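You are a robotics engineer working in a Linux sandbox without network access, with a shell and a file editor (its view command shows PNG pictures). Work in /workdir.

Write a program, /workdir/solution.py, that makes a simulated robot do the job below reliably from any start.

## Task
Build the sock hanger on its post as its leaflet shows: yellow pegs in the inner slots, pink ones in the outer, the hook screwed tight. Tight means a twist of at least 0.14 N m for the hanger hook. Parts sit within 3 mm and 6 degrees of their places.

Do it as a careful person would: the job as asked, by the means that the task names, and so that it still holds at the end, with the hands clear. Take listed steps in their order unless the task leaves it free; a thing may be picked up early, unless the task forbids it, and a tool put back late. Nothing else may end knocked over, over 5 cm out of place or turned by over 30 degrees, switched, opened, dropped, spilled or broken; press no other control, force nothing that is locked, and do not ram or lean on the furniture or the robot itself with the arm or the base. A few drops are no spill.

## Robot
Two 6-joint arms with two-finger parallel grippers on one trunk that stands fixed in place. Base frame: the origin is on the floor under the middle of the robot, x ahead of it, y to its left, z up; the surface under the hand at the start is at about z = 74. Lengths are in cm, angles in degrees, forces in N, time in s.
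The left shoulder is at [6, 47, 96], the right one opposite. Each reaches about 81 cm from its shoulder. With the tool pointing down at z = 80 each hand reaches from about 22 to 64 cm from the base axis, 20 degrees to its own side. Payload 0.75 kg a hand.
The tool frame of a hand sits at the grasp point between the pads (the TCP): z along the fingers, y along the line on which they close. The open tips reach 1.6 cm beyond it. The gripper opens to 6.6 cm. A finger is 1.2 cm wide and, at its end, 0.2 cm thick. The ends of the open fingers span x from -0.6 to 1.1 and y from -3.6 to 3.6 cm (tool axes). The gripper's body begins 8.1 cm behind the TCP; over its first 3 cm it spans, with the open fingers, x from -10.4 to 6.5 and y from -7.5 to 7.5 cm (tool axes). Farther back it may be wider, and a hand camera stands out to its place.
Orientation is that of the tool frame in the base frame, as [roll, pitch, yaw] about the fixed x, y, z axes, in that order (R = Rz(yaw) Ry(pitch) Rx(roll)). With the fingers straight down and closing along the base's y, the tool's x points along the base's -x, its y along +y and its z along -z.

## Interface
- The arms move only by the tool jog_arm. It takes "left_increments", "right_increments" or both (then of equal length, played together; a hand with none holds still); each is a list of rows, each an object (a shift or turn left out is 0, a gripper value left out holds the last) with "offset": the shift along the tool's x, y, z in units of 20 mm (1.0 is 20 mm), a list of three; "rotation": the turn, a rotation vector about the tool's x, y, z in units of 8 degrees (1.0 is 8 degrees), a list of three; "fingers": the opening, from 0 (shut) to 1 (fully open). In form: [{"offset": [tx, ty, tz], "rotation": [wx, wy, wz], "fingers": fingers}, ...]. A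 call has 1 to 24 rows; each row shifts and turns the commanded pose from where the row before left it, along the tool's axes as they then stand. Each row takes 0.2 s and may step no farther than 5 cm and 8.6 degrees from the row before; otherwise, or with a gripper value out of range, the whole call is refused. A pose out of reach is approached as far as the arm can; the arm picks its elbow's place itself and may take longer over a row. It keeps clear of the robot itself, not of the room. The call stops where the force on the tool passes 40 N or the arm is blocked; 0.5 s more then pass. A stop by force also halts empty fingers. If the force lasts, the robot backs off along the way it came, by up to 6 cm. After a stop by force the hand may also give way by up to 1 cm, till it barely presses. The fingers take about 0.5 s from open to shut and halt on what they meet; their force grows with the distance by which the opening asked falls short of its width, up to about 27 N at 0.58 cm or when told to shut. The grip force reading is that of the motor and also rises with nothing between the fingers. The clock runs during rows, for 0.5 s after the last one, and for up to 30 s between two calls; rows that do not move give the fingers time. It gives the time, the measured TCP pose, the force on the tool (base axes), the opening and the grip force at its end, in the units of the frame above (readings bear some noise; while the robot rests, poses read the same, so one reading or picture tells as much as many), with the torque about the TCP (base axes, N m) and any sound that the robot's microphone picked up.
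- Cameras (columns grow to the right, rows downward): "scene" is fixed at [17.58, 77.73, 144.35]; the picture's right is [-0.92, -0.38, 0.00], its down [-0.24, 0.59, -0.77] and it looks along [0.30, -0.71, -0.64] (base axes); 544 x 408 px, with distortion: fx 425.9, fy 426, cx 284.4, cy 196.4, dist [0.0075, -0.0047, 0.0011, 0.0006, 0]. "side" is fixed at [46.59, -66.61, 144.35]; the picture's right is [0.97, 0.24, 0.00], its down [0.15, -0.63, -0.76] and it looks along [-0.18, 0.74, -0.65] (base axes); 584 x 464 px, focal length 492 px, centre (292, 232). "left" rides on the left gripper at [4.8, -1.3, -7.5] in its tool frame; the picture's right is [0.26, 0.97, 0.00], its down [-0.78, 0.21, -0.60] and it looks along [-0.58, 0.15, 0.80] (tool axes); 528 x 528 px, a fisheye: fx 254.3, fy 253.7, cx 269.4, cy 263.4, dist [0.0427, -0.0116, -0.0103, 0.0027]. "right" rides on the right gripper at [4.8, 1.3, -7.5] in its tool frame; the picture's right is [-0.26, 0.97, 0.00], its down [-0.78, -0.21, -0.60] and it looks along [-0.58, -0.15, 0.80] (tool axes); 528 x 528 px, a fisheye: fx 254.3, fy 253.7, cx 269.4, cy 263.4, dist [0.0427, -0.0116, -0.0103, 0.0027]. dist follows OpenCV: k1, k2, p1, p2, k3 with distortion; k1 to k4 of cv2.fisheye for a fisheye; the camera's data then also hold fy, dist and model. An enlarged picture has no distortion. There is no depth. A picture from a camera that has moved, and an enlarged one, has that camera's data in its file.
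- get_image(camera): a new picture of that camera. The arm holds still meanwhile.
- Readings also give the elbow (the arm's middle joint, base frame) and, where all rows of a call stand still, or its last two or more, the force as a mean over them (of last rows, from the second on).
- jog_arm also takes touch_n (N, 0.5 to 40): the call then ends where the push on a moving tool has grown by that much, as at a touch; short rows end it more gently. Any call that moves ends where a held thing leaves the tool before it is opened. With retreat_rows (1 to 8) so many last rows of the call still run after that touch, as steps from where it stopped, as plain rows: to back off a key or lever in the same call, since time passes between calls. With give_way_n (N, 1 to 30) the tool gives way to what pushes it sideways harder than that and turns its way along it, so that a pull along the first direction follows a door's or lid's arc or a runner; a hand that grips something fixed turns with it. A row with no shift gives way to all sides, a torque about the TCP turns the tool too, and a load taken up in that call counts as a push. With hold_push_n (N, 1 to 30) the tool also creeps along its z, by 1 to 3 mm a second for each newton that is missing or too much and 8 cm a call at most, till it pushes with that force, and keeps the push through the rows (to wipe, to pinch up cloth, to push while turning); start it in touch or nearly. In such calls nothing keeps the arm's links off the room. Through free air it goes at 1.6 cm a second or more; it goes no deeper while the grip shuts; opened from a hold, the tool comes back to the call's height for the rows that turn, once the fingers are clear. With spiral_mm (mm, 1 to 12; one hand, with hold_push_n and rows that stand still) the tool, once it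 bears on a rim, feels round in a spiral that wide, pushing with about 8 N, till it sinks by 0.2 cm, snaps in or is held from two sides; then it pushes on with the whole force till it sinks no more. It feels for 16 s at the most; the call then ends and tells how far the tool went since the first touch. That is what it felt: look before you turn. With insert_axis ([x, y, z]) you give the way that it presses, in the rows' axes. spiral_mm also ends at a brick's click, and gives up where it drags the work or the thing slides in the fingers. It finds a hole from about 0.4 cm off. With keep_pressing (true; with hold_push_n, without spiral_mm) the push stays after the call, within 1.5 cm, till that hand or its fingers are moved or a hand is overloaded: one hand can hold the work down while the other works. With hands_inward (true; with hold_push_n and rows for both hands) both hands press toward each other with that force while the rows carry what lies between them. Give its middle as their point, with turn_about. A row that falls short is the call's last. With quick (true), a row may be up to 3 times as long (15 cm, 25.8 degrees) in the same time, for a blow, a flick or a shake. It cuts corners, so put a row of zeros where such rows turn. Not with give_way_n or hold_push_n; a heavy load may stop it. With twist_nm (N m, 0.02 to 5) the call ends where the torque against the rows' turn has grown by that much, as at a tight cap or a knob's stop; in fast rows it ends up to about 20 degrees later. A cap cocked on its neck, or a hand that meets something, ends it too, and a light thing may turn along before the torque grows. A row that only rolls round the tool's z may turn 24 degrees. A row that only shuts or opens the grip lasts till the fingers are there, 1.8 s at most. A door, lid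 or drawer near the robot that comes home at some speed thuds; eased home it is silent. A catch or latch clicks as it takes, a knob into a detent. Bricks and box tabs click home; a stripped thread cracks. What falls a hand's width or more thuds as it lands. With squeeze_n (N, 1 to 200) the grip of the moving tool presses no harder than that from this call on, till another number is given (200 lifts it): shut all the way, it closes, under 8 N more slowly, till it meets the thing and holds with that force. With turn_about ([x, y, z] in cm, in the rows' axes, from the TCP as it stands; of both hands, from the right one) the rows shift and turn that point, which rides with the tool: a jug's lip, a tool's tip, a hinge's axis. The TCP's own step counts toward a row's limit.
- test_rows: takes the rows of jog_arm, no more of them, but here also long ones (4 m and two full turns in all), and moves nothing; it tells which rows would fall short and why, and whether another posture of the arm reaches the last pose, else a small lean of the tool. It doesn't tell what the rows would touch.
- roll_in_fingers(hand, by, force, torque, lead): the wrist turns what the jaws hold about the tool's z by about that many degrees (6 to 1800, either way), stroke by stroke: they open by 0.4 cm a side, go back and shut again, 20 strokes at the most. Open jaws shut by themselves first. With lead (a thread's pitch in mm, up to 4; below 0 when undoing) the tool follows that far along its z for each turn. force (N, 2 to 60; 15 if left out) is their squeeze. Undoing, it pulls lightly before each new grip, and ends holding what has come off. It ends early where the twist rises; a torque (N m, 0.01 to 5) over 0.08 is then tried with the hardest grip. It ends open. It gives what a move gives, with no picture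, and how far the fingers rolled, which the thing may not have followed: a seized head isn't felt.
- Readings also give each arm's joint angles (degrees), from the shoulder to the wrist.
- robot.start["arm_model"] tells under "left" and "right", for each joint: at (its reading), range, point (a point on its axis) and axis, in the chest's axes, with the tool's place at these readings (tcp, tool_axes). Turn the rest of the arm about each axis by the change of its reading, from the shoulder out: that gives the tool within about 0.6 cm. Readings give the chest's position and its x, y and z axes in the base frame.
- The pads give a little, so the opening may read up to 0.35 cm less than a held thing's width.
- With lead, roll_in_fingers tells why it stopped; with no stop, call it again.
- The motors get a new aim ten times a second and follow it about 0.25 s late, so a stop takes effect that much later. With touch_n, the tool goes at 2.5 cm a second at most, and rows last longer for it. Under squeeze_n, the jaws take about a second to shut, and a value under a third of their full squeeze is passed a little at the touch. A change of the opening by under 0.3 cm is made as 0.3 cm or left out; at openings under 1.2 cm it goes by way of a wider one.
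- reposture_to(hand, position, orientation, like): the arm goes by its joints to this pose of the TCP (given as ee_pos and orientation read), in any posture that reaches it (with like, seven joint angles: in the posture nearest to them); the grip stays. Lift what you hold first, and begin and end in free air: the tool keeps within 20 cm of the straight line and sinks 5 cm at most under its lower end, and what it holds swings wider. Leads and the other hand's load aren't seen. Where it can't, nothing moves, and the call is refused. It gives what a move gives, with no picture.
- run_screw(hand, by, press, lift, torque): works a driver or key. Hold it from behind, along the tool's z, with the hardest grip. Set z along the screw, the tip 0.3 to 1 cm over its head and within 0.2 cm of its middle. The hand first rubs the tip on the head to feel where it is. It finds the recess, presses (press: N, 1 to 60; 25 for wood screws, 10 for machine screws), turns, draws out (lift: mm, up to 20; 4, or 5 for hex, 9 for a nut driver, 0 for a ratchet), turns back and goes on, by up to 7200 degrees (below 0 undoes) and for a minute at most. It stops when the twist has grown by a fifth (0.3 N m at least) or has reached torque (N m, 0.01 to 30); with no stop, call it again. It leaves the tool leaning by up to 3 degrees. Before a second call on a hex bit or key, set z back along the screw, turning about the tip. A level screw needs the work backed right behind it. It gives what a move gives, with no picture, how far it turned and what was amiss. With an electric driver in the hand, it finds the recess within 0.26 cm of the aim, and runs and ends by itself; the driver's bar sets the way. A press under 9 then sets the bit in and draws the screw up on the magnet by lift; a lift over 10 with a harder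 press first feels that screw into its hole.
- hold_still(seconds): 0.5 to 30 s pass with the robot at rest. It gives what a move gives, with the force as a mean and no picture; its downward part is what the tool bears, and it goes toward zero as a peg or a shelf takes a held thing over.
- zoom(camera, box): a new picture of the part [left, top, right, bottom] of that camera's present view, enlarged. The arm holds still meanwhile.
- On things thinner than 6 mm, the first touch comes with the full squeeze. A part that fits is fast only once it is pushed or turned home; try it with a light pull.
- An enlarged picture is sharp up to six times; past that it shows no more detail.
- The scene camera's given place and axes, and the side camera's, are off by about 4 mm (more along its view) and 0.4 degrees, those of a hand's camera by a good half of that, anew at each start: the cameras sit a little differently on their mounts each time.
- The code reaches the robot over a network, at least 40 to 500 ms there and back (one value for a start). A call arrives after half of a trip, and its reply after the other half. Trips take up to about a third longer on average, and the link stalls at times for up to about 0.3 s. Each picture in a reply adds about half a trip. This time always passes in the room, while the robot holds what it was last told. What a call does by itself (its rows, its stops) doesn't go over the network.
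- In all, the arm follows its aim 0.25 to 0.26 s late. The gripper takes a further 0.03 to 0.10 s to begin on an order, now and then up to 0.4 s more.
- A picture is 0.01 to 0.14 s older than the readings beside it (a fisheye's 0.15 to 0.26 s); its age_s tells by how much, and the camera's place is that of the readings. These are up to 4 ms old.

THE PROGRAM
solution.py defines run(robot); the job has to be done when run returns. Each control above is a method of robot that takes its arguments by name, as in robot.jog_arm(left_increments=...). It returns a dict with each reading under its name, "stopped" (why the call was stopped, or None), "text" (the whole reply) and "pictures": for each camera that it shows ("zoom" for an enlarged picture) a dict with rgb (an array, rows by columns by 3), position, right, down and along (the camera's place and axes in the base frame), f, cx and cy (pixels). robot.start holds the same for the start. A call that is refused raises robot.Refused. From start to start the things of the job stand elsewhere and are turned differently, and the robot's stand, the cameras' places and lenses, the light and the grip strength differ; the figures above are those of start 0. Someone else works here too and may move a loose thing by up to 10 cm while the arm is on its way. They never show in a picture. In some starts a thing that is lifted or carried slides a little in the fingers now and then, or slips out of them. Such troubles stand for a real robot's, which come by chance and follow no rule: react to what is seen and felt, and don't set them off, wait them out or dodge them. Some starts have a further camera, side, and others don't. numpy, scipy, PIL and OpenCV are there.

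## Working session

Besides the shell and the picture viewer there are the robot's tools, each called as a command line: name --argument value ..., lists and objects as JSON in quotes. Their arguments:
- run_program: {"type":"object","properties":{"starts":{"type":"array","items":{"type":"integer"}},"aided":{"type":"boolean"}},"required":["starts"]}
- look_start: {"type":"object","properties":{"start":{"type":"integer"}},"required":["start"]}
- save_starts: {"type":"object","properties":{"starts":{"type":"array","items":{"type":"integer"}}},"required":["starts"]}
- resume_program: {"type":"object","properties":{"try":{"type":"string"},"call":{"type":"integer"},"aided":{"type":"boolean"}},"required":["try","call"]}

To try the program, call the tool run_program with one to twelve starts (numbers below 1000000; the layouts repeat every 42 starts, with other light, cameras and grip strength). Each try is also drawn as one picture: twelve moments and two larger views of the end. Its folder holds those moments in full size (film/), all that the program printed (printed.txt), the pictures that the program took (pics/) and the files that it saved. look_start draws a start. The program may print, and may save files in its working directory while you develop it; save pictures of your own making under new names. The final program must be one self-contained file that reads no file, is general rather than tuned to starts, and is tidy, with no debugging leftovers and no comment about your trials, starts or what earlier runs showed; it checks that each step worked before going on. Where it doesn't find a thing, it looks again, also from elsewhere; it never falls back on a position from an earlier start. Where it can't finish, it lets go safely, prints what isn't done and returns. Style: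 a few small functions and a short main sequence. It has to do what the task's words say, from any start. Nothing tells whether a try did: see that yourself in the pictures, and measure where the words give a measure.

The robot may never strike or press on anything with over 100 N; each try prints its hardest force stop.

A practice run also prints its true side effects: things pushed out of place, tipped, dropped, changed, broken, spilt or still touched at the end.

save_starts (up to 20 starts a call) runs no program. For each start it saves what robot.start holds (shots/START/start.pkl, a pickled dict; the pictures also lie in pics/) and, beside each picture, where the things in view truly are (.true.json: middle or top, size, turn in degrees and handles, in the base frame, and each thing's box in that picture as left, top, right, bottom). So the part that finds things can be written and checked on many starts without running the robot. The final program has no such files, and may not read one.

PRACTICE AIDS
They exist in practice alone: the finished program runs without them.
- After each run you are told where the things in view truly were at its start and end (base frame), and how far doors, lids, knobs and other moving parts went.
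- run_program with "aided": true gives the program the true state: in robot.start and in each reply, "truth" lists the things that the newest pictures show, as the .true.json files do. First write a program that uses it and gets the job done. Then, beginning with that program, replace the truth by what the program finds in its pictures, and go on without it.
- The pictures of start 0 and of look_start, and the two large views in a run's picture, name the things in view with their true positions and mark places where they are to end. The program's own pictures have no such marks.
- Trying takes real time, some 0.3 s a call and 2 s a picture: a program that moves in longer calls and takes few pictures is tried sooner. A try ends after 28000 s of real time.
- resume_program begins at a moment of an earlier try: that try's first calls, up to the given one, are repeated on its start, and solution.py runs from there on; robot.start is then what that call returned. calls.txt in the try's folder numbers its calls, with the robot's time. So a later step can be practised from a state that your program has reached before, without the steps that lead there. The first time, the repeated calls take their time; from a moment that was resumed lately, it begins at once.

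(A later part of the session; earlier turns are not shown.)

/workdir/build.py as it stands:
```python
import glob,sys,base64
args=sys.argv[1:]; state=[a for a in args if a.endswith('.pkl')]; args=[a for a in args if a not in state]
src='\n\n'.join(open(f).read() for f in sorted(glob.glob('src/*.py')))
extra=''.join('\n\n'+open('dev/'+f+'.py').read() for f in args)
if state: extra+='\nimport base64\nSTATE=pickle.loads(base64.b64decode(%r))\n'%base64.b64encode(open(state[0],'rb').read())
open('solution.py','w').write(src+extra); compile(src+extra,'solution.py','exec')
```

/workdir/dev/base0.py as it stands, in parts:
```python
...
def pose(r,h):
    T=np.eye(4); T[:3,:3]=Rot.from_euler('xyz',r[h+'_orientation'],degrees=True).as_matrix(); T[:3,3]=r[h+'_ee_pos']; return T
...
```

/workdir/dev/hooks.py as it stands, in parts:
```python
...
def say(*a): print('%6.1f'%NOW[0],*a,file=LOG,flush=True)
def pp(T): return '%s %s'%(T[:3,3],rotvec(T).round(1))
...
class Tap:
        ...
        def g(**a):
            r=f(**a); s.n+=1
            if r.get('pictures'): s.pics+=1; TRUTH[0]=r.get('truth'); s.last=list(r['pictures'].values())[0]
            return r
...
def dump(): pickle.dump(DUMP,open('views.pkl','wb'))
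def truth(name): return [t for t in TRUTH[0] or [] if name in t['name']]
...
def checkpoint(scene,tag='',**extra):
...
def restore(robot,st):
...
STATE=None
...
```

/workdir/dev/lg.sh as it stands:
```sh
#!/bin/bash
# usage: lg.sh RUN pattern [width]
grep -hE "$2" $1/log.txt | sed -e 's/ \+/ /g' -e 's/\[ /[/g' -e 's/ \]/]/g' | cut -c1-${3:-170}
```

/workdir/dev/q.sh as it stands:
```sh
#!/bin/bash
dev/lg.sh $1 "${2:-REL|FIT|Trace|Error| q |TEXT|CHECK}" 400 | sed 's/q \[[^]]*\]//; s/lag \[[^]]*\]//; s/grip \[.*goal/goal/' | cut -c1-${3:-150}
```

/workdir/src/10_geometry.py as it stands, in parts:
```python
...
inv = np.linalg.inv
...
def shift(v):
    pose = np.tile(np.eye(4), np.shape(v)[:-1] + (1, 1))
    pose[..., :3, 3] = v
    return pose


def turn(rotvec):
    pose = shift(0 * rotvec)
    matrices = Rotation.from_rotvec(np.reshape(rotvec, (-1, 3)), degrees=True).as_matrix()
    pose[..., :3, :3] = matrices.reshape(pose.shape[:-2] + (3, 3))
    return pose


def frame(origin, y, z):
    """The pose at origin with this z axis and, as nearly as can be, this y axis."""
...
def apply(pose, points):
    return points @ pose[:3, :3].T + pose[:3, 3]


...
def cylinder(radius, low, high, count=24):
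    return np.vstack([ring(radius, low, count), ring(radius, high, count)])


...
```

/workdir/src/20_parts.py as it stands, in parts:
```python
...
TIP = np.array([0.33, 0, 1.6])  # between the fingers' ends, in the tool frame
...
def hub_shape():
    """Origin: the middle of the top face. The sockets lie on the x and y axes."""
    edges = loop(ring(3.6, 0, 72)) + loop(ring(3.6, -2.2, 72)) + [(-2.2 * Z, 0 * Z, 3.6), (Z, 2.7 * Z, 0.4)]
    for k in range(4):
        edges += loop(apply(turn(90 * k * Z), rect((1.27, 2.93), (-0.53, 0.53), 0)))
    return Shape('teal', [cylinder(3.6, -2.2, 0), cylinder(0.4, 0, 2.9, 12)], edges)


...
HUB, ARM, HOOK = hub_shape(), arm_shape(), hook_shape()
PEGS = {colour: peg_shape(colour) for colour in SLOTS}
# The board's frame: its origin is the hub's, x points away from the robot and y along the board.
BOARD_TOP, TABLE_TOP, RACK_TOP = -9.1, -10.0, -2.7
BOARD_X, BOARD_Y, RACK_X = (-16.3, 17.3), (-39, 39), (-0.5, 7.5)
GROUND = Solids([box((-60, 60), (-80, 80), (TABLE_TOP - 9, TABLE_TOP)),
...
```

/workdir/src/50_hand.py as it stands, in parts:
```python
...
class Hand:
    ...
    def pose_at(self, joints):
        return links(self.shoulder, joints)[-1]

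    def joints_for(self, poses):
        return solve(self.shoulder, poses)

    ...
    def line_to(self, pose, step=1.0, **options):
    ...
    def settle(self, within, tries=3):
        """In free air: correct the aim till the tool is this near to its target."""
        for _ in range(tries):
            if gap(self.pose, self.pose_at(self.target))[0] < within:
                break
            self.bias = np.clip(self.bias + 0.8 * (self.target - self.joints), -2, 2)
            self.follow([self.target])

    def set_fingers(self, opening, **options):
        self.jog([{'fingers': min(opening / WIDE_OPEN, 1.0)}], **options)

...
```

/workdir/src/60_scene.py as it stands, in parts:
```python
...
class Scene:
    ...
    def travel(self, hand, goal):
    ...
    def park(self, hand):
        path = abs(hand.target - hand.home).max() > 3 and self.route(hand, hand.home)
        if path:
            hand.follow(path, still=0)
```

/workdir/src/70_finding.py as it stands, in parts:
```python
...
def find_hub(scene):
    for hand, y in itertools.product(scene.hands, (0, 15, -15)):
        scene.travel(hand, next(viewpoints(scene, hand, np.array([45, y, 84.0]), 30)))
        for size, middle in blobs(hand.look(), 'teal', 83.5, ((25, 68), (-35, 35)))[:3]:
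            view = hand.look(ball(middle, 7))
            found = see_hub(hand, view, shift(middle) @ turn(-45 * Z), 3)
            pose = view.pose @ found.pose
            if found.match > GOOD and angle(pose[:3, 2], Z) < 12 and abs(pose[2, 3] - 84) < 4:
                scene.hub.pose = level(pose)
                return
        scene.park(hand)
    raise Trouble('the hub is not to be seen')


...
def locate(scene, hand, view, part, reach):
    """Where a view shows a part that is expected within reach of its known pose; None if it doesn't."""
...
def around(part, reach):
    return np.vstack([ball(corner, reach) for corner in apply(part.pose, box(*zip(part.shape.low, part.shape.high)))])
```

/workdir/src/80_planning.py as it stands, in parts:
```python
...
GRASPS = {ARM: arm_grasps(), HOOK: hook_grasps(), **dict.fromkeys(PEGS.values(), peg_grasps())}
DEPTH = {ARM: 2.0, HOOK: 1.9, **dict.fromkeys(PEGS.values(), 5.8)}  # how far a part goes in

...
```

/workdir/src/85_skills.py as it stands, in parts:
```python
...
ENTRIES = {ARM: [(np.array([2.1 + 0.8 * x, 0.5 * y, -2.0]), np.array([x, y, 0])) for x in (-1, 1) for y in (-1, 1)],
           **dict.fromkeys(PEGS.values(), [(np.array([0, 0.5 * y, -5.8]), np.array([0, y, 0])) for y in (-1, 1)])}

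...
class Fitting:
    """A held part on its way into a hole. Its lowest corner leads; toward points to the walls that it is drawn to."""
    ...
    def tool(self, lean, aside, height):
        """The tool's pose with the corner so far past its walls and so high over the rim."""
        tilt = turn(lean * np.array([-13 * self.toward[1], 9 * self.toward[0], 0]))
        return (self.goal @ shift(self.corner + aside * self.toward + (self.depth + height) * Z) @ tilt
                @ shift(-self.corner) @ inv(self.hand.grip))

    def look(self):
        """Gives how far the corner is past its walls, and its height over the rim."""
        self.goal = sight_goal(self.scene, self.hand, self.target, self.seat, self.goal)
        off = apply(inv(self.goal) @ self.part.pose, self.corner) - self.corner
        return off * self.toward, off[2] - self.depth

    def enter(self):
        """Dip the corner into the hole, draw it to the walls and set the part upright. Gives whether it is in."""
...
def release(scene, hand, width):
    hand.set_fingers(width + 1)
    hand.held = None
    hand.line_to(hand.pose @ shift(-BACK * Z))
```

View /workdir/a.png

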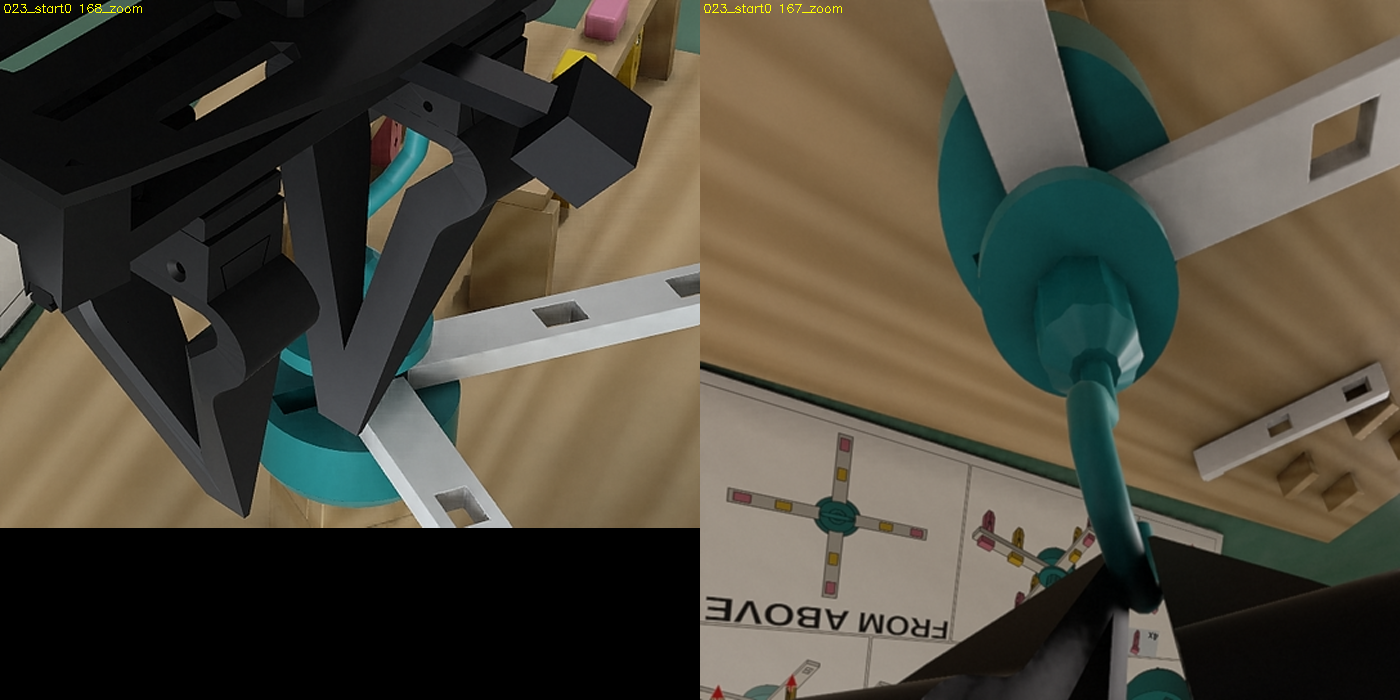

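```bash
cd /workdir && python - <<'E'
s=open('src/20_parts.py').read()
s=s.replace("-9.1, -10.0, -2.7","-9.6, -10.5, -3.2").replace("(-39, 39)","(-41, 41)").replace("(Z, 2.7 * Z, 0.4)","(Z, 2.3 * Z, 0.4)").replace("cylinder(0.4, 0, 2.9, 12)","cylinder(0.4, 0, 2.4, 12)")
open('src/20_parts.py','w').write(s)
s=open('src/80_planning.py').read()
s=s.replace("HOOK: 1.9","HOOK: 1.4")
open('src/80_planning.py','w').write(s)
for f in ('src/60_scene.py','src/70_finding.py'):
    s=open(f).read(); s=s.replace("84.0]","84.5]").replace("83.5,","84.0,").replace("- 84) < 4","- 84.5) < 4"); open(f,'w').write(s)
s=open('src/85_skills.py').read()
s=s.replace("""           **dict.fromkeys(PEGS""","""           HOOK: [(0.45 * side, -side) for side in (X, -X, Y, -Y)],
           **dict.fromkeys(PEGS""")
s=s.replace("""        tilt = turn(lean * np.array([-13 * self.toward[1], 9 * self.toward[0], 0]))
""","""        tilt = turn(lean * np.cross(Z, self.toward) * ([-14, -14, 0] if self.part.shape is HOOK else [13, 9, 0]))
""")
open('src/85_skills.py','w').write(s)
E
cat > dev/x14.py <<'E'
def run(robot):
    robot=Tap(robot); scene,ex=restore(robot,STATE); hand,seat,g=ex['hand'],ex['seat'],ex['g']; scene.hub.seated=True
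    try:
        f=Fitting(scene,hand,scene.hub,seat); say('REL corner',f.corner); f.look()
        say('REL enter',f.enter(),truth('hook'))
        checkpoint(scene,seat=seat,g=g,hand=hand,goal=f.goal)
        for h in (-1.7,-2.1):
            hand.line_to(f.tool(0,0,h),0.2); f.look(); say('REL true',truth('hook'))
            checkpoint(scene,seat=seat,g=g,hand=hand,goal=f.goal)
    except Exception: say(traceback.format_exc()); print('EXC')
    finally: dump()
E
python build.py hooks common x14 runs/022_start0/state_117.pkl
```

```text
(no output)
```

resume_program --try "runs/022_start0" --call 117 --aided true

```text
start 0: the program ran to its end; ended at 220 s after 13 calls; force stops 0; side effects: hanger hook is still touched; picture: runs/024_start0/film.png
truly, at the start (base frame, cm): hanger arm middle [53.8, 14.0, 75.5], turned -101.0 degrees; hanger arm middle [42.1, 14.5, 75.5], turned 168.0 degrees; hanger arm middle [47.4, 27.7, 75.8], turned 146.0 degrees; hanger arm middle [29.2, 35.4, 76.8], turned -90.0 degrees; yellow peg middle [47.7, -15.0, 79.0], turned -90.0 degrees; yellow peg middle [47.7, -25.0, 79.0], turned -90.0 degrees; yellow peg middle [39.7, -30.0, 79.0], turned -90.0 degrees; yellow peg middle [39.7, -20.0, 79.0], turned -90.0 degrees; pink peg middle [47.7, -20.0, 79.0], turned -90.0 degrees; pink peg middle [47.7, -30.0, 79.0], turned -90.0 degrees; pink peg middle [39.7, -15.0, 79.0], turned -90.0 degrees; pink peg middle [39.7, -25.0, 79.0], turned -90.0 degrees; hanger hook middle [30.7, -19.0, 80.0], turned -90.0 degrees; hanger hub middle [40.2, 6.0, 83.4], turned -45.0 degrees; sock hanger board middle [40.7, 6.0, 77.8], turned -90.0 degrees
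truly, at the end (base frame, cm): hanger arm middle [34.5, 11.9, 83.7], turned 135.0 degrees; hanger arm middle [34.5, 0.4, 84.1], turned -135.0 degrees; hanger arm middle [47.4, 27.7, 75.8], turned 146.0 degrees; hanger arm middle [29.2, 35.4, 76.8], turned -90.0 degrees; yellow peg middle [47.7, -15.0, 79.0], turned -90.0 degrees; yellow peg middle [47.7, -25.0, 79.0], turned -90.0 degrees; yellow peg middle [39.7, -30.0, 79.0], turned -90.0 degrees; yellow peg middle [39.7, -20.0, 79.0], turned -90.0 degrees; pink peg middle [47.7, -20.0, 79.0], turned -90.0 degrees; pink peg middle [47.7, -30.0, 79.0], turned -90.0 degrees; pink peg middle [39.7, -15.0, 79.0], turned -90.0 degrees; pink peg middle [39.7, -25.0, 79.0], turned -90.0 degrees; hanger hook middle [40.4, 6.4, 91.0], turned -136.0 degrees; hanger hub middle [40.3, 6.1, 83.4], turned -45.0 degrees; sock hanger board middle [40.7, 6.0, 77.8], turned -90.0 degrees; sock hanger leaflet middle [69.0, 11.8, 87.3], turned -93.0 degrees
```

```bash
cd /workdir && dev/q.sh runs/024_start0 "" 170 | sed "s/'name': 'hanger hook', //; s/'size': \[[^]]*\], //"
```

```text
 0.0 REL corner [-0.45 -0. -0.]
 0.0 REL [-0.12 0.04 2.42] [-2.7 -1.1 0.1] goal [39.46 6.19 85.4] [-0.3 0.1 0.]
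 0.0 FIT past [-0.12 0.] h 1.02 F [-4.2, -5.9, -2.4]
 207.1 r 6  p [37.49 4.03 97.24] err [-0.11 -0.28 -0.37]  F [3.1, 6.1, 0.5] [-0.13, 0.08, -0.08] w 0.7 
 208.3 r 3  p [37.51 4.11 97.5] err [-0.09 -0.2 -0.11]  F [0.3, -0.8, -3.0] [0.1, -0.08, 0.03] w 0.7 
 208.3 REL [-0.49 -0.04 2.] [0.2 -13.8 0.1] goal [39.46 6.19 85.4] [-0.3 0.1 0.]
 208.3 FIT past [-0.48 -0.] h 0.49 F [0.3, -0.8, -3.0]
 209.8 r 4  p [37.54 4.19 96.73] err [-0.06 -0.11 0.12]  F [0.4, -0.5, 1.7] [-0.1, 0.07, -0.04] w 0.7 
 211.6 r 6  p [37.83 4.87 96.7] err [-0.21 0.11 0.15]  F [-3.1, -4.5, -0.2] [0.05, -0.03, 0.06] w 0.7 
 211.6 REL [0.12 0.09 1.09] [2.1 -12.4 -0.2] goal [39.4 6.28 85.51] [-1.4 -1.8 0.2]
 211.6 FIT past [0.13 0.] h -0.41 F [-3.1, -4.5, -0.2]
 216.8 r 22  p [39.27 6.73 96.23] err [0.01 0.03 0.28]  F [-2.9, -5.1, 0.4] [0.11, -0.14, 0.05] w 0.7 
 216.8 REL [0.02 0.12 0.43] [-1. 0.1 -0.2] goal [39.51 6.23 85.49] [-1.3 -0.5 0.1]
 216.8 FIT past [0.02 0.] h -0.97 F [-2.9, -5.1, 0.4]
 216.8 REL enter True [{'centre': [40.0, 6.5, 91.1], 'yaw': -136.0, 'tilt': 3, 'foot_top_z': [85.8, 96.4]}]
 216.8 CHECKPOINT 126 
 218.6 r 5  p [39.52 6.61 96.22] err [0.05 0.14 0.71]  F [2.6, 5.4, 4.3] [-0.15, 0.0, -0.01] w 0.7 
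 218.6 REL [0.03 0.07 0.45] [-0.9 0.2 -0.2] goal [39.58 6.21 85.46] [-1. 0.2 -0.]
 218.6 FIT past [0.03 0.] h -0.95 F [2.6, 5.4, 4.3]
 218.6 REL true [{'centre': [40.2, 6.4, 91.0], 'yaw': -136.0, 'tilt': 2, 'foot_top_z': [85.8, 96.3]}]
 218.6 CHECKPOINT 128 
 220.4 r 5  p [39.81 6.59 96.19] err [0.17 0.21 1.11]  F [3.3, 4.9, 4.8] [-0.14, 0.02, -0.06] w 0.7 
 220.4 REL [0.04 0.05 0.41] [-0.5 0.4 -0.6] goal [39.64 6.23 85.51] [-1.1 0.9 0.3]
 220.4 FIT past [0.04 0.] h -0.99 F [3.3, 4.9, 4.8]
 220.4 REL true [{'centre': [40.4, 6.4, 91.0], 'yaw': -136.0, 'tilt': 2, 'foot_top_z': [85.8, 96.3]}]
 220.4 CHECKPOINT 130 
```

```bash
cd /workdir && cat > dev/x15.py <<'E'
def hk(): return [(t['centre'],t['yaw'],t['tilt']) for t in truth('hook')]
def see_hook(scene,hand,hook):
    view=hand.look(np.vstack([around(hook,0.5),around(scene.hub,0.5)])); p=locate(scene,hand,view,hook,1.0); t=locate(scene,hand,view,scene.hub,1.0)
    if p is not None: hook.pose=p
    say('REL hook',p is not None and pp(p),t is not None and p is not None and pp(inv(t)@p),hk())
def run(robot):
    robot=Tap(robot); scene,ex=restore(robot,STATE); hand,seat,g=ex['hand'],ex['seat'],ex['g']; scene.hub.seated=True
    try:
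        hook=hand.held; release(scene,hand,g.width); see_hook(scene,hand,hook); scene.park(hand)
        hand=scene.hands[0]; hand.set_fingers(2.5)
        tools=[hook.pose@frame(8.9*Z,s*Y,-Z)@shift(-TIP) for s in (1,-1)]; js=[hand.joints_for(t) for t in tools]; say('REL js',js,[hand.joints_for(t@turn(10*Z)) for t in tools])
        k=int(np.argmin([j[5] for j in js])); g=inv(hook.pose)@tools[k]
        scene.travel(hand,hand.joints_for(tools[k]@shift(-3*Z))); see_hook(scene,hand,hook)
        hand.line_to(hook.pose@g); hand.settle(0.15); see_hook(scene,hand,hook)
        checkpoint(scene,hook=hook,g=g)
        hand.set_fingers(0); hand.held,hand.grip=hook,inv(hand.pose)@hook.pose
        T=hand.pose_at(hand.target)@shift(TIP)
        for a in range(45,400,45):
            if hand.target[5]>125: break
            hand.line_to(T@turn(a*Z)@shift(-TIP+0.2*Z)); see_hook(scene,hand,hook)
        checkpoint(scene,hook=hook,g=g)
    except Exception: say(traceback.format_exc()); print('EXC')
    finally: dump()
E
python build.py hooks common x15 runs/024_start0/state_126.pkl
```

```text
(no output)
```

resume_program --try "runs/024_start0" --call 126 --aided true

```text
start 0: the program ran to its end; ended at 263 s after 22 calls; force stops 0; side effects: hanger hook is still touched; picture: runs/025_start0/film.png
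truly, at the start (base frame, cm): hanger arm middle [53.8, 14.0, 75.5], turned -101.0 degrees; hanger arm middle [42.1, 14.5, 75.5], turned 168.0 degrees; hanger arm middle [47.4, 27.7, 75.8], turned 146.0 degrees; hanger arm middle [29.2, 35.4, 76.8], turned -90.0 degrees; yellow peg middle [47.7, -15.0, 79.0], turned -90.0 degrees; yellow peg middle [47.7, -25.0, 79.0], turned -90.0 degrees; yellow peg middle [39.7, -30.0, 79.0], turned -90.0 degrees; yellow peg middle [39.7, -20.0, 79.0], turned -90.0 degrees; pink peg middle [47.7, -20.0, 79.0], turned -90.0 degrees; pink peg middle [47.7, -30.0, 79.0], turned -90.0 degrees; pink peg middle [39.7, -15.0, 79.0], turned -90.0 degrees; pink peg middle [39.7, -25.0, 79.0], turned -90.0 degrees; hanger hook middle [30.7, -19.0, 80.0], turned -90.0 degrees; hanger hub middle [40.2, 6.0, 83.4], turned -45.0 degrees; sock hanger board middle [40.7, 6.0, 77.8], turned -90.0 degrees
truly, at the end (base frame, cm): hanger arm middle [34.2, 11.7, 83.7], turned 135.0 degrees; hanger arm middle [34.2, 0.2, 83.4], turned -135.0 degrees; hanger arm middle [47.4, 27.7, 75.8], turned 146.0 degrees; hanger arm middle [29.2, 35.4, 76.8], turned -90.0 degrees; yellow peg middle [47.7, -15.0, 79.0], turned -90.0 degrees; yellow peg middle [47.7, -25.0, 79.0], turned -90.0 degrees; yellow peg middle [39.7, -30.0, 79.0], turned -90.0 degrees; yellow peg middle [39.7, -20.0, 79.0], turned -90.0 degrees; pink peg middle [47.7, -20.0, 79.0], turned -90.0 degrees; pink peg middle [47.7, -30.0, 79.0], turned -90.0 degrees; pink peg middle [39.7, -15.0, 79.0], turned -90.0 degrees; pink peg middle [39.7, -25.0, 79.0], turned -90.0 degrees; hanger hook middle [39.6, 5.8, 91.0], turned 0.0 degrees; hanger hub middle [40.0, 6.0, 83.5], turned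 -45.0 degrees; sock hanger board middle [40.7, 6.0, 77.8], turned -90.0 degrees; sock hanger leaflet middle [69.0, 11.8, 87.3], turned -93.0 degrees
```

```bash
cd /workdir && dev/q.sh runs/025_start0 "" 190
```

```text
 217.9 r 1  p [39.22 6.65 96.12] err [-0.04 -0.05 0.17]  F [-3.8, -5.6, -1.7] [0.1, -0.07, 0.04] w 1.8 
 220.1 r 8  p [37.22 5.03 100.05] err [-0.05 0.11 -0.35]  F [3.3, 5.5, -0.2] [0.1, -0.06, 0.04] w 1.8 
 220.1 REL hook [39.28 5.94 85.92] [0.6 -3.9 45.3] False [([39.6, 5.7, 91.1], -136.0, 4)]
 224.2 r 16  p [31.08 -37.64 110.92] err [-0.47 0.06 0.33]  F [2.1, 0.8, 0.6] [0.01, -0.12, -0.06] w 1.8 
 225.2 l 1  p [31.01 38.11 110.46] err [-0.54 0.41 -0.13]  F [1.3, -0.3, 0.4] [0.0, 0.02, -0.03] w 2.49 
 225.2 REL js [array([-52.83, 36.26, 54.27, 3.83, 89.11, -98.17]), array([-53.54, 36.53, 53.88, 3.84, 89.27, 81.13])] [array([-52.83, 36.26, 54.27, 3.83, 89.11, -88.17]), array([-53.54, 36.5
 228.5 l 13  p [38.55 5.36 99.38] err [-0.19 -0.34 -0.03]  F [-4.0, 6.0, -2.2] [-0.11, -0.02, -0.02] w 2.49 
 228.5 REL hook [39.34 5.91 86.01] [0.3 -4.6 45.1] [-0.03 -0.06 1.52] [0.7 -2.8 89.5] [([39.6, 5.7, 91.1], -136.0, 4)]
 230.8 l 5  p [38.64 5.56 96.05] err [-0.19 -0.21 -0.46]  F [5.2, -7.0, 0.7] [0.07, 0.08, -0.01] w 2.49 
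 231.9 l 3  p [38.74 5.66 96.31] err [-0.09 -0.11 -0.2]  F [2.0, -4.1, -0.4] [-0.12, -0.01, -0.03] w 2.49 
 233.1 l 3  p [38.83 5.78 96.36] err [-0.01 0.01 -0.15]  F [2.1, -2.7, -1.8] [-0.12, -0.01, -0.04] w 2.49 
 233.1 REL hook [39.28 5.92 86.] [0.1 -4.3 45.] [-0.04 -0.06 1.47] [0.5 -2.8 89.6] [([39.6, 5.7, 91.1], -136.0, 4)]
 233.1 CHECKPOINT 137 
 234.8 l 1  p [38.81 5.82 96.4] err [-0.03 0.05 -0.11]  F [3.0, -4.2, -0.3] [-0.03, 0.09, 0.02] w 0.7 
 237.2 l 9  p [39.1 5.54 96.56] err [0.15 -0.01 0.25]  F [-3.9, 5.1, -3.4] [-0.12, -0.12, 0.05] w 0.7 
 237.2 REL hook [39.41 5.87 86.11] [1.8 -3.5 -0.2] False [([39.7, 5.7, 91.2], 180.0, 3)]
 240.2 l 9  p [39.05 5.5 96.55] err [0.2 0.18 0.26]  F [-2.4, 4.0, -2.4] [-0.2, -0.08, 0.04] w 0.7 
 240.2 REL hook [39.4 5.88 86.14] [2.2 -2.4 -44.8] [-0. -0.06 1.48] [1.7 -0.3 -0.6] [([39.8, 5.7, 91.2], 135.0, 3)]
 244.8 l 9  p [38.82 5.47 96.37] err [0.2 0.25 0.1]  F [0.0, -0.7, -2.3] [-0.13, -0.08, 0.07] w 0.7 
 244.8 REL hook [39.34 5.91 86.02] [3.1 -1.6 -89.2] [-0.04 -0.06 1.44] [2.6 -1. -44.9] [([39.7, 5.7, 91.1], 90.0, 3)]
 252.3 l 9  p [38.66 5.56 96.32] err [0.28 0.25 0.06]  F [4.8, -7.6, -1.5] [0.1, 0.05, 0.05] w 0.7 
 252.3 REL hook [39.35 5.92 85.99] [4.3 -0.1 -134.3] [-0.05 -0.06 1.59] [3.4 1.5 -90.] [([39.7, 5.8, 91.0], 45.0, 3)]
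 263.1 l 9  p [38.5 5.72 96.29] err [0.22 0.16 0.03]  F [3.9, -7.6, -0.2] [0.09, 0.09, 0.04] w 0.7 
 263.1 REL hook [39.29 5.92 85.87] [-1.1 -1.3 178.1] [-0.04 -0.06 1.46] [-0. 1.2 -137.3] [([39.6, 5.8, 91.0], 0.0, 4)]
 263.1 CHECKPOINT 148 
```

```bash
cd /workdir && python - <<'E'
s=open('dev/x15.py').read()
open('dev/hk.py','w').write(s[:s.index('def run')])
E
cat > dev/x16.py <<'E'
def run(robot):
    robot=Tap(robot); scene,ex=restore(robot,STATE); hook,g=ex['hook'],ex['g']; scene.hub.seated=True; hand=scene.hands[0]
    try:
        T=hand.pose_at(hand.target)@shift(TIP); T[:3,3]=apply(hook.pose,8.9*Z)
        for n in range(10):
            hand.set_fingers(0)
            hand.line_to(T@shift(-TIP+0.5*Z))
            for a in (90,180): hand.line_to(T@turn(a*Z)@shift(-TIP+0.6*Z))
            hand.set_fingers(2.5)
            hand.line_to(T@turn(180*Z)@shift(-TIP-2.5*Z),still=0); hand.line_to(T@turn(90*Z)@shift(-TIP-2.5*Z),still=0); hand.line_to(T@shift(-TIP-2.5*Z))
            hook.pose=hook.pose@turn(-180*Z); see_hook(scene,hand,hook); checkpoint(scene,hook=hook,g=g)
            T[:3,3]=apply(hook.pose,8.9*Z)
            hand.line_to(T@shift(-TIP))
    except Exception: say(traceback.format_exc()); print('EXC')
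    finally: dump()
E
python build.py hooks common hk x16 runs/025_start0/state_137.pkl
```

```text
(no output)
```

resume_program --try "runs/025_start0" --call 137 --aided true

```text
start 0: the program ran to its end; ended at 362 s after 63 calls; force stops 0; side effects: hanger hook is still touched; picture: runs/026_start0/film.png
truly, at the start (base frame, cm): hanger arm middle [53.8, 14.0, 75.5], turned -101.0 degrees; hanger arm middle [42.1, 14.5, 75.5], turned 168.0 degrees; hanger arm middle [47.4, 27.7, 75.8], turned 146.0 degrees; hanger arm middle [29.2, 35.4, 76.8], turned -90.0 degrees; yellow peg middle [47.7, -15.0, 79.0], turned -90.0 degrees; yellow peg middle [47.7, -25.0, 79.0], turned -90.0 degrees; yellow peg middle [39.7, -30.0, 79.0], turned -90.0 degrees; yellow peg middle [39.7, -20.0, 79.0], turned -90.0 degrees; pink peg middle [47.7, -20.0, 79.0], turned -90.0 degrees; pink peg middle [47.7, -30.0, 79.0], turned -90.0 degrees; pink peg middle [39.7, -15.0, 79.0], turned -90.0 degrees; pink peg middle [39.7, -25.0, 79.0], turned -90.0 degrees; hanger hook middle [30.7, -19.0, 80.0], turned -90.0 degrees; hanger hub middle [40.2, 6.0, 83.4], turned -45.0 degrees; sock hanger board middle [40.7, 6.0, 77.8], turned -90.0 degrees
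truly, at the end (base frame, cm): hanger arm middle [34.3, 11.9, 83.4], turned 134.0 degrees; hanger arm middle [34.1, 0.5, 83.9], turned -136.0 degrees; hanger arm middle [47.4, 27.7, 75.8], turned 146.0 degrees; hanger arm middle [29.2, 35.4, 76.8], turned -90.0 degrees; yellow peg middle [47.7, -15.0, 79.0], turned -90.0 degrees; yellow peg middle [47.7, -25.0, 79.0], turned -90.0 degrees; yellow peg middle [39.7, -30.0, 79.0], turned -90.0 degrees; yellow peg middle [39.7, -20.0, 79.0], turned -90.0 degrees; pink peg middle [47.7, -20.0, 79.0], turned -90.0 degrees; pink peg middle [47.7, -30.0, 79.0], turned -90.0 degrees; pink peg middle [39.7, -15.0, 79.0], turned -90.0 degrees; pink peg middle [39.7, -25.0, 79.0], turned -90.0 degrees; hanger hook middle [39.5, 6.4, 90.7], turned -154.0 degrees; hanger hub middle [40.0, 6.1, 83.5], turned -45.0 degrees; sock hanger board middle [40.7, 6.0, 77.8], turned -90.0 degrees; sock hanger leaflet middle [69.0, 11.8, 87.3], turned -93.0 degrees
EXC
```

```bash
cd /workdir && dev/q.sh runs/026_start0 "REL|Error|TEXT|w 0.[6-9]|w 1" 150 | grep -v " l [134] " 
```

```text
 238.9 l 15  p [39.07 5.49 96.32] err [0.22 0.1 0.44]  F [-3.4, 5.0, -0.2] [-0.12, -0.05, 0.05] w 0.7 
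 242.5 l 15  p [38.69 5.59 96.26] err [0.3 0.19 0.42]  F [5.2, -6.6, 0.7] [0.08, -0.04, 0.02] w 0.7 
 251.6 REL hook [39.32 5.93 86.02] [6.1 0.5 -133.9] [-0.05 -0.05 1.5] [3.3 0.9 -89.5] [([39.6, 5.8, 91.0], 45.0, 4)]
 259.6 l 15  p [39.08 5.53 96.47] err [0.26 0.22 0.59]  F [-0.6, -1.2, 4.4] [0.17, 0.2, 0.05] w 0.7 
 263.2 l 15  p [38.61 5.51 96.42] err [0.26 0.2 0.57]  F [2.5, -2.9, 0.6] [-0.02, -0.01, 0.03] w 0.7 
 272.3 REL hook [39.29 5.95 85.97] [0.1 -5. 45.6] [-0.04 -0.05 1.46] [0.8 -3.4 90.1] [([39.6, 5.8, 90.9], -135.0, 4)]
 280.4 l 15  p [39.22 5.52 96.47] err [0.44 0.15 0.63]  F [-1.5, 1.4, 3.3] [0.09, 0.13, 0.07] w 0.7 
 283.9 l 15  p [38.56 5.71 96.44] err [0.25 0.33 0.62]  F [3.2, -4.1, -0.8] [0.1, 0.06, 0.01] w 0.7 
 293.1 REL hook [39.32 6.02 85.92] [5.8 -0.6 -134.1] [-0.05 -0.04 1.41] [3.3 0.6 -89.6] [([39.6, 5.9, 90.9], 45.0, 3)]
 301.2 l 15  p [39.29 5.76 96.57] err [0.49 0.22 0.77]  F [-1.5, 3.4, 2.3] [-0.02, -0.1, 0.03] w 0.7 
 304.7 l 15  p [38.7 5.7 96.53] err [0.36 0.15 0.76]  F [2.9, -3.6, 0.5] [-0.09, -0.08, 0.02] w 0.7 
 313.8 REL hook [39.43 6.04 85.77] [1. -7.3 48.2] [-0.04 0.01 1.28] [3.3 -5.6 93.] [([39.8, 6.0, 90.8], -135.0, 2)]
 321.9 l 15  p [39.07 5.46 96.32] err [0.41 0.28 0.71]  F [0.1, 0.2, 3.9] [0.07, 0.04, 0.03] w 0.7 
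 325.4 l 15  p [38.64 5.47 96.28] err [0.45 0.28 0.71]  F [4.1, -3.8, 1.2] [0.1, 0.03, 0.08] w 0.7 
 334.6 REL hook [39.34 5.92 85.68] [5.7 0.2 -134.2] [-0.03 -0.04 1.14] [2.8 0.6 -89.8] [([39.6, 5.8, 90.8], 45.0, 4)]
 342.1 l 15  p [39.27 5.46 96.31] err [0.39 0.1 0.76]  F [0.3, -0.9, 4.2] [0.17, 0.15, 0.04] w 0.7 
 345.7 l 15  p [38.78 5.44 96.26] err [0.37 0.08 0.74]  F [2.9, -3.1, 1.0] [-0.02, -0.02, 0.04] w 0.7 
 354.8 REL hook [39.36 5.94 85.57] [0.1 -4.4 47.1] [-0.04 -0.03 1.04] [0.4 -2.8 91.6] [([39.6, 5.8, 90.7], -134.0, 4)]
 361.8 l 15  p [39.69 5.65 96.39] err [0. 0. 0.]  F [1.1, -0.2, 2.5] [0.12, -0.01, 0.01] w 0.0 stopped in row 14 (left hand): the held thing left the 
 361.8 TEXT ["left joints allow a turn about the tool's z of: [180.0, -160.0]", 'stopped in row 14 (left hand): the held thing left the tool; the comm
<run_path>.Trouble: the left hand was stopped: stopped in row 14 (left hand): the held thing left the tool; the commanded pose is now the measured one
```

```bash
cd /workdir; cat > dev/x16.py <<'E'
def run(robot):
    robot=Tap(robot); scene,ex=restore(robot,STATE); hook,g=ex['hook'],ex['g']; scene.hub.seated=True; hand=scene.hands[0]
    try:
        T=hand.pose_at(hand.target)@shift(TIP); hand.set_fingers(3.0)
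        def tool(a,up=0): return shift(apply(hook.pose,7.6*Z)+up*Z-T[:3,3])@T@turn(a*Z)@shift(-TIP)
        for n in range(8):
            hand.line_to(tool(0)); stop=None
            for a in (120,240):
                stop=stop or hand.line_to(tool(a),twist_nm=0.15)
            a=hand.joints[5]-hand.joints_for(tool(0))[5]; say('REL turned',a)
            if stop:
                checkpoint(scene,hook=hook,g=g,T=T,a=a); break
            hand.line_to(tool(a-20),still=0)
            hand.line_to(tool(a-20,3.5),still=0); hand.line_to(tool(a/2,3.5),still=0); hand.line_to(tool(0,3.5))
            hook.pose=hook.pose@turn(-180*Z); see_hook(scene,hand,hook); checkpoint(scene,hook=hook,g=g)
        for k in range(-3,4):
            hand.line_to(tool(a+4*k))
        see_hook(scene,hand,hook)
    except Exception: say(traceback.format_exc()); print('EXC')
    finally: dump()
E
python build.py hooks common hk x16 runs/025_start0/state_137.pkl
```

```text
(no output)
```

resume_program --try "runs/025_start0" --call 137 --aided true

```text
start 0: the program ran to its end; ended at 374 s after 52 calls; force stops 0; side effects: none; picture: runs/027_start0/film.png
truly, at the start (base frame, cm): hanger arm middle [53.8, 14.0, 75.5], turned -101.0 degrees; hanger arm middle [42.1, 14.5, 75.5], turned 168.0 degrees; hanger arm middle [47.4, 27.7, 75.8], turned 146.0 degrees; hanger arm middle [29.2, 35.4, 76.8], turned -90.0 degrees; yellow peg middle [47.7, -15.0, 79.0], turned -90.0 degrees; yellow peg middle [47.7, -25.0, 79.0], turned -90.0 degrees; yellow peg middle [39.7, -30.0, 79.0], turned -90.0 degrees; yellow peg middle [39.7, -20.0, 79.0], turned -90.0 degrees; pink peg middle [47.7, -20.0, 79.0], turned -90.0 degrees; pink peg middle [47.7, -30.0, 79.0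], turned -90.0 degrees; pink peg middle [39.7, -15.0, 79.0], turned -90.0 degrees; pink peg middle [39.7, -25.0, 79.0], turned -90.0 degrees; hanger hook middle [30.7, -19.0, 80.0], turned -90.0 degrees; hanger hub middle [40.2, 6.0, 83.4], turned -45.0 degrees; sock hanger board middle [40.7, 6.0, 77.8], turned -90.0 degrees
truly, at the end (base frame, cm): hanger arm middle [34.2, 11.8, 83.8], turned 135.0 degrees; hanger arm middle [34.2, 0.3, 83.6], turned -135.0 degrees; hanger arm middle [47.4, 27.7, 75.8], turned 146.0 degrees; hanger arm middle [29.2, 35.4, 76.8], turned -90.0 degrees; yellow peg middle [47.7, -15.0, 79.0], turned -90.0 degrees; yellow peg middle [47.7, -25.0, 79.0], turned -90.0 degrees; yellow peg middle [39.7, -30.0, 79.0], turned -90.0 degrees; yellow peg middle [39.7, -20.0, 79.0], turned -90.0 degrees; pink peg middle [47.7, -20.0, 79.0], turned -90.0 degrees; pink peg middle [47.7, -30.0, 79.0], turned -90.0 degrees; pink peg middle [39.7, -15.0, 79.0], turned -90.0 degrees; pink peg middle [39.7, -25.0, 79.0], turned -90.0 degrees; hanger hook middle [39.6, 5.9, 90.7], turned -154.0 degrees; hanger hub middle [40.0, 6.0, 83.5], turned -45.0 degrees; sock hanger board middle [40.7, 6.0, 77.8], turned -90.0 degrees; sock hanger leaflet middle [69.0, 11.8, 87.3], turned -93.0 degrees
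EXC
```

```bash
cd /workdir && dev/q.sh runs/027_start0 "REL|Error|twist_nm|stopped" 170 | grep -v TEXT; dev/lg.sh runs/027_start0 " q " 300 | tail -8 | sed 's/ p \[.*lag/ lag/'
```

```text
 239.9 l 20 {'twist_nm': 0.15}  p [39.16 5.53 95.69] err [0.41 0.21 0.53]  F [-1.0, 1.4, 1.9] [0.08, 0.08, 0.01] w 3.02 
 244.5 l 20 {'twist_nm': 0.15}  p [38.62 5.84 95.66] err [0.28 0.11 0.51]  F [4.9, -5.7, 3.5] [0.1, 0.07, 0.05] w 3.02 
 244.5 REL turned 239.64587305256305
 255.2 REL hook [39.3 5.97 86.05] [8. 1.9 -140.3] [-0.06 -0.04 1.51] [4.6 2.7 -95.8] [([39.6, 5.8, 91.0], 37.0, 3)]
 262.3 l 20 {'twist_nm': 0.15}  p [38.92 5.27 95.67] err [0.34 0.14 0.47]  F [-4.0, 5.5, -0.9] [-0.09, -0.07, 0.03] w 3.02 
 266.9 l 20 {'twist_nm': 0.15}  p [38.61 5.78 95.3] err [0.43 0.23 0.12]  F [3.2, -2.7, -1.4] [0.0, -0.05, 0.05] w 3.02 
 266.9 REL turned 239.55960708369872
 277.6 REL hook [39.3 5.91 85.96] [0.4 -4.5 35.8] [-0.04 -0.05 1.44] [0.7 -3.1 80.3] [([39.6, 5.8, 90.9], -145.0, 4)]
 284.6 l 20 {'twist_nm': 0.15}  p [39.05 5.52 95.55] err [0.31 0.22 0.42]  F [0.3, 1.8, 0.7] [0.09, 0.05, 0.02] w 3.02 
 289.2 l 20 {'twist_nm': 0.15}  p [38.49 5.91 95.21] err [0.16 0.2 0.09]  F [1.1, -1.9, -1.4] [-0.07, -0.08, 0.01] w 2.99 
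 289.2 REL turned 239.71463735605525
 300.0 REL hook [39.41 6.01 85.91] [4.5 -0. -142.7] [-0.03 -0.02 1.41] [2.6 0.7 -98.] [([39.8, 6.0, 90.9], 36.0, 2)]
 307.1 l 20 {'twist_nm': 0.15}  p [39.29 5.67 95.43] err [0.34 0.17 0.34]  F [-4.3, 5.4, -0.5] [-0.07, -0.07, 0.01] w 3.02 
 311.6 l 20 {'twist_nm': 0.15}  p [38.85 6.04 95.34] err [0.3 0.14 0.28]  F [1.5, -2.3, -1.8] [-0.06, -0.09, 0.06] w 3.02 
 311.6 REL turned 239.6358465855979
 322.4 REL hook [39.5 6.05 85.81] [-0.3 -2.2 37.6] [-0.02 -0.01 1.37] [0.1 -1.7 82.5] [([40.0, 6.0, 90.8], -143.0, 1)]
 329.6 l 20 {'twist_nm': 0.15}  p [39.56 5.87 95.48] err [0.37 0.25 0.48]  F [-1.1, 0.3, 3.4] [0.1, 0.08, 0.02] w 3.02 
 334.1 l 20 {'twist_nm': 0.15}  p [39.16 6.21 95.2] err [0.38 0.19 0.22]  F [4.2, -6.6, 1.0] [0.09, 0.1, 0.06] w 3.02 
 334.1 REL turned 239.8410690494744
 344.9 REL hook [39.47 6.04 85.54] [3.3 0. -143.8] [-0.03 -0.01 1.08] [2.1 0.3 -99.] [([39.9, 6.0, 90.7], 35.0, 2)]
 352.0 l 20 {'twist_nm': 0.15}  p [39.37 5.82 95.12] err [0.24 0.26 0.39]  F [-2.4, 3.3, -0.5] [-0.01, 0.03, 0.04] w 3.02 
 356.6 l 20 {'twist_nm': 0.15}  p [38.87 6.04 94.88] err [0.14 0.08 0.16]  F [2.3, -3.2, -0.5] [0.07, -0.02, 0.03] w 3.02 
 356.6 REL turned 239.8616790557414
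 367.4 REL hook [39.54 6.05 85.63] [-0.3 -1.8 36.7] [-0.01 0. 1.18] [-0. -1.3 81.6] [([40.0, 6.0, 90.7], -144.0, 1)]
 373.0 l 20 {'twist_nm': 0.15}  p [39.75 6.04 95.26] err [0. 0. 0.]  F [0.2, -1.8, 0.9] [0.11, 0.03, 0.13] w 3.1 stopped in row 14 (left hand): the torque grew by the amo
 373.0 REL turned 74.55748567772184
 374.5 l 4  p [39.67 6.1 94.93] err [0. 0. 0.]  F [2.5, -2.2, 0.8] [0.08, 0.05, -0.01] w 2.99 stopped in row 3 (left hand): the held thing left the tool; the commanded po
 raise Trouble(f'the {self.name} hand was stopped: {stopped}')
<run_path>.Trouble: the left hand was stopped: stopped in row 3 (left hand): the held thing left the tool; the commanded pose is now the measured one
 356.6 l 20 {'twist_nm': 0.15} q [-53. 35. 59. 4. 85. 142.] lag [0.14 -1.53 0.54 0.32 -0.18 -0.13] F [2.3, -3.2, -0.5] [0.07, -0.02, 0.03] w 3.02 
 357.8 l 3 q [-53. 35. 58. 5. 85. 122.] lag [0.04 -0.4 0.1 0.19 0.01 -0.55] F [-3.1, 3.8, -1.4] [-0.12, -0.06, -0.04] w 2.99 
 359.1 l 4 q [-53. 35. 52. 5. 92. 122.] lag [0.06 -0.99 -0.56 0.2 0.33 -0.12] F [-0.6, 0.0, -2.0] [-0.05, -0.07, 0.04] w 2.99 
 362.8 l 15 q [-53. 37. 49. 5. 93. 23.] lag [0.32 -0.16 0.59 0.21 -0.35 -0.59] F [-3.6, 4.6, -1.1] [-0.06, -0.03, 0.02] w 2.99 
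 367.4 l 20 q [-52. 36. 52. 5. 92. -97.] lag [0.17 -1.3 0.09 0.25 0.04 -0.77] F [6.2, -7.0, 1.8] [0.11, 0.05, 0.01] w 2.99 
 369.8 l 6 q [-52. 36. 57. 5. 85. -98.] lag [0.35 -0.36 0.69 0.24 -0.1 -0.21] F [1.7, -2.1, 1.8] [0.0, 0.04, -0.02] w 2.99 
 373.0 l 20 {'twist_nm': 0.15} q [-52. 37. 56. 5. 87. -23.] lag [0. 0. 0. 0. 0. 0.] F [0.2, -1.8, 0.9] [0.11, 0.03, 0.13] w 3.1 stopped in row 14 (left hand): the torque grew by the amount asked; the commanded pose is now the measured one
 374.5 l 4 q [-52. 37. 56. 5. 86. -35.] lag [0. 0. 0. 0. 0. 0.] F [2.5, -2.2, 0.8] [0.08, 0.05, -0.01] w 2.99 stopped in row 3 (left hand): the held thing left the tool; the commanded pose is now the measured one
```

```bash
cd /workdir; ls runs/027_start0/*.pkl | tail -3; cat > dev/x16.py <<'E'
def run(robot):
    robot=Tap(robot); scene,ex=restore(robot,STATE); hook,g,T,a=ex['hook'],ex['g'],ex['T'],ex['a']; scene.hub.seated=True; hand=scene.hands[0]
    try:
        def tool(a,up=0): return shift(apply(hook.pose,7.6*Z)+up*Z-T[:3,3])@T@turn(a*Z)@shift(-TIP)
        for k in (0,2,4,6,8,10,13,16,20,24,28,32,38,44,50):
            hand.line_to(tool(a+k)); hand.look(hook.pose[None,:3,3]); say('REL',k,'j',hand.joints[5].round(1),'Mz',hand.reply['left_moment'][2],'w',hand.opening,hand.reply['left_grip_force'],hk(),[t['yaw'] for t in truth('hub')+truth('board')],[l for l in hand.reply['text'].split('\n') if 'sound' in l or 'crack' in l or 'hear' in l])
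    except Exception: say(traceback.format_exc()); print('EXC')
    finally: dump()
E
python build.py hooks common hk x16 $(ls runs/027_start0/state_*.pkl | tail -1)
```

```text
runs/027_start0/state_186.pkl
runs/027_start0/state_188.pkl
runs/027_start0/views.pkl
```

resume_program --try "runs/027_start0" --call 188 --aided true

```text
start 0: the program ran to its end; ended at 375 s after 1 calls; force stops 0; side effects: hanger hook is still touched; picture: runs/028_start0/film.png
truly, at the start (base frame, cm): hanger arm middle [53.8, 14.0, 75.5], turned -101.0 degrees; hanger arm middle [42.1, 14.5, 75.5], turned 168.0 degrees; hanger arm middle [47.4, 27.7, 75.8], turned 146.0 degrees; hanger arm middle [29.2, 35.4, 76.8], turned -90.0 degrees; yellow peg middle [47.7, -15.0, 79.0], turned -90.0 degrees; yellow peg middle [47.7, -25.0, 79.0], turned -90.0 degrees; yellow peg middle [39.7, -30.0, 79.0], turned -90.0 degrees; yellow peg middle [39.7, -20.0, 79.0], turned -90.0 degrees; pink peg middle [47.7, -20.0, 79.0], turned -90.0 degrees; pink peg middle [47.7, -30.0, 79.0], turned -90.0 degrees; pink peg middle [39.7, -15.0, 79.0], turned -90.0 degrees; pink peg middle [39.7, -25.0, 79.0], turned -90.0 degrees; hanger hook middle [30.7, -19.0, 80.0], turned -90.0 degrees; hanger hub middle [40.2, 6.0, 83.4], turned -45.0 degrees; sock hanger board middle [40.7, 6.0, 77.8], turned -90.0 degrees
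truly, at the end (base frame, cm): hanger arm middle [34.6, 12.0, 83.9], turned 133.0 degrees; hanger arm middle [34.1, 0.5, 84.0], turned -137.0 degrees; hanger arm middle [47.4, 27.7, 75.8], turned 146.0 degrees; hanger arm middle [29.2, 35.4, 76.8], turned -90.0 degrees; yellow peg middle [47.7, -15.0, 79.0], turned -90.0 degrees; yellow peg middle [47.7, -25.0, 79.0], turned -90.0 degrees; yellow peg middle [39.7, -30.0, 79.0], turned -90.0 degrees; yellow peg middle [39.7, -20.0, 79.0], turned -90.0 degrees; pink peg middle [47.7, -20.0, 79.0], turned -90.0 degrees; pink peg middle [47.7, -30.0, 79.0], turned -90.0 degrees; pink peg middle [39.7, -15.0, 79.0], turned -90.0 degrees; pink peg middle [39.7, -25.0, 79.0], turned -90.0 degrees; hanger hook middle [40.1, 6.1, 90.6], turned -156.0 degrees; hanger hub middle [40.2, 6.0, 83.4], turned -47.0 degrees; sock hanger board middle [40.7, 6.0, 77.8], turned -90.0 degrees; sock hanger leaflet middle [69.0, 11.8, 87.3], turned -93.0 degrees
EXC
```

```bash
cd /workdir && python build.py hooks common hk x16 runs/027_start0/state_188.pkl; dev/q.sh runs/028_start0 "REL|Error|stopped" 170 | grep -v TEXT
```

```text
 374.7 l 3  p [39.85 6.07 95.12] err [0. 0. 0.]  F [2.5, -1.6, 1.4] [0.08, 0.07, 0.09] w 3.07 stopped in row 3 (left hand): the held thing left the tool; the commanded po
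 hand.line_to(tool(a+k)); hand.look(hook.pose[None,:3,3]); say('REL',k,'j',hand.joints[5].round(1),'Mz',hand.reply['left_moment'][2],'w',hand.opening,hand.reply['left_gri
 raise Trouble(f'the {self.name} hand was stopped: {stopped}')
<run_path>.Trouble: the left hand was stopped: stopped in row 3 (left hand): the held thing left the tool; the commanded pose is now the measured one
```

```bash
cd /workdir && sed -i 's/hand.line_to(tool(a+k));/hand.line_to(tool(a+k),twist_nm=5);/; s/(0,2,4,6,8,10,13,16,20,24,28,32,38,44,50)/(2,4,6,8,10,13,16,20,24,28,32,38,44,50,60)/' dev/x16.py && python build.py hooks common hk x16 runs/027_start0/state_188.pkl
```

```text
(no output)
```

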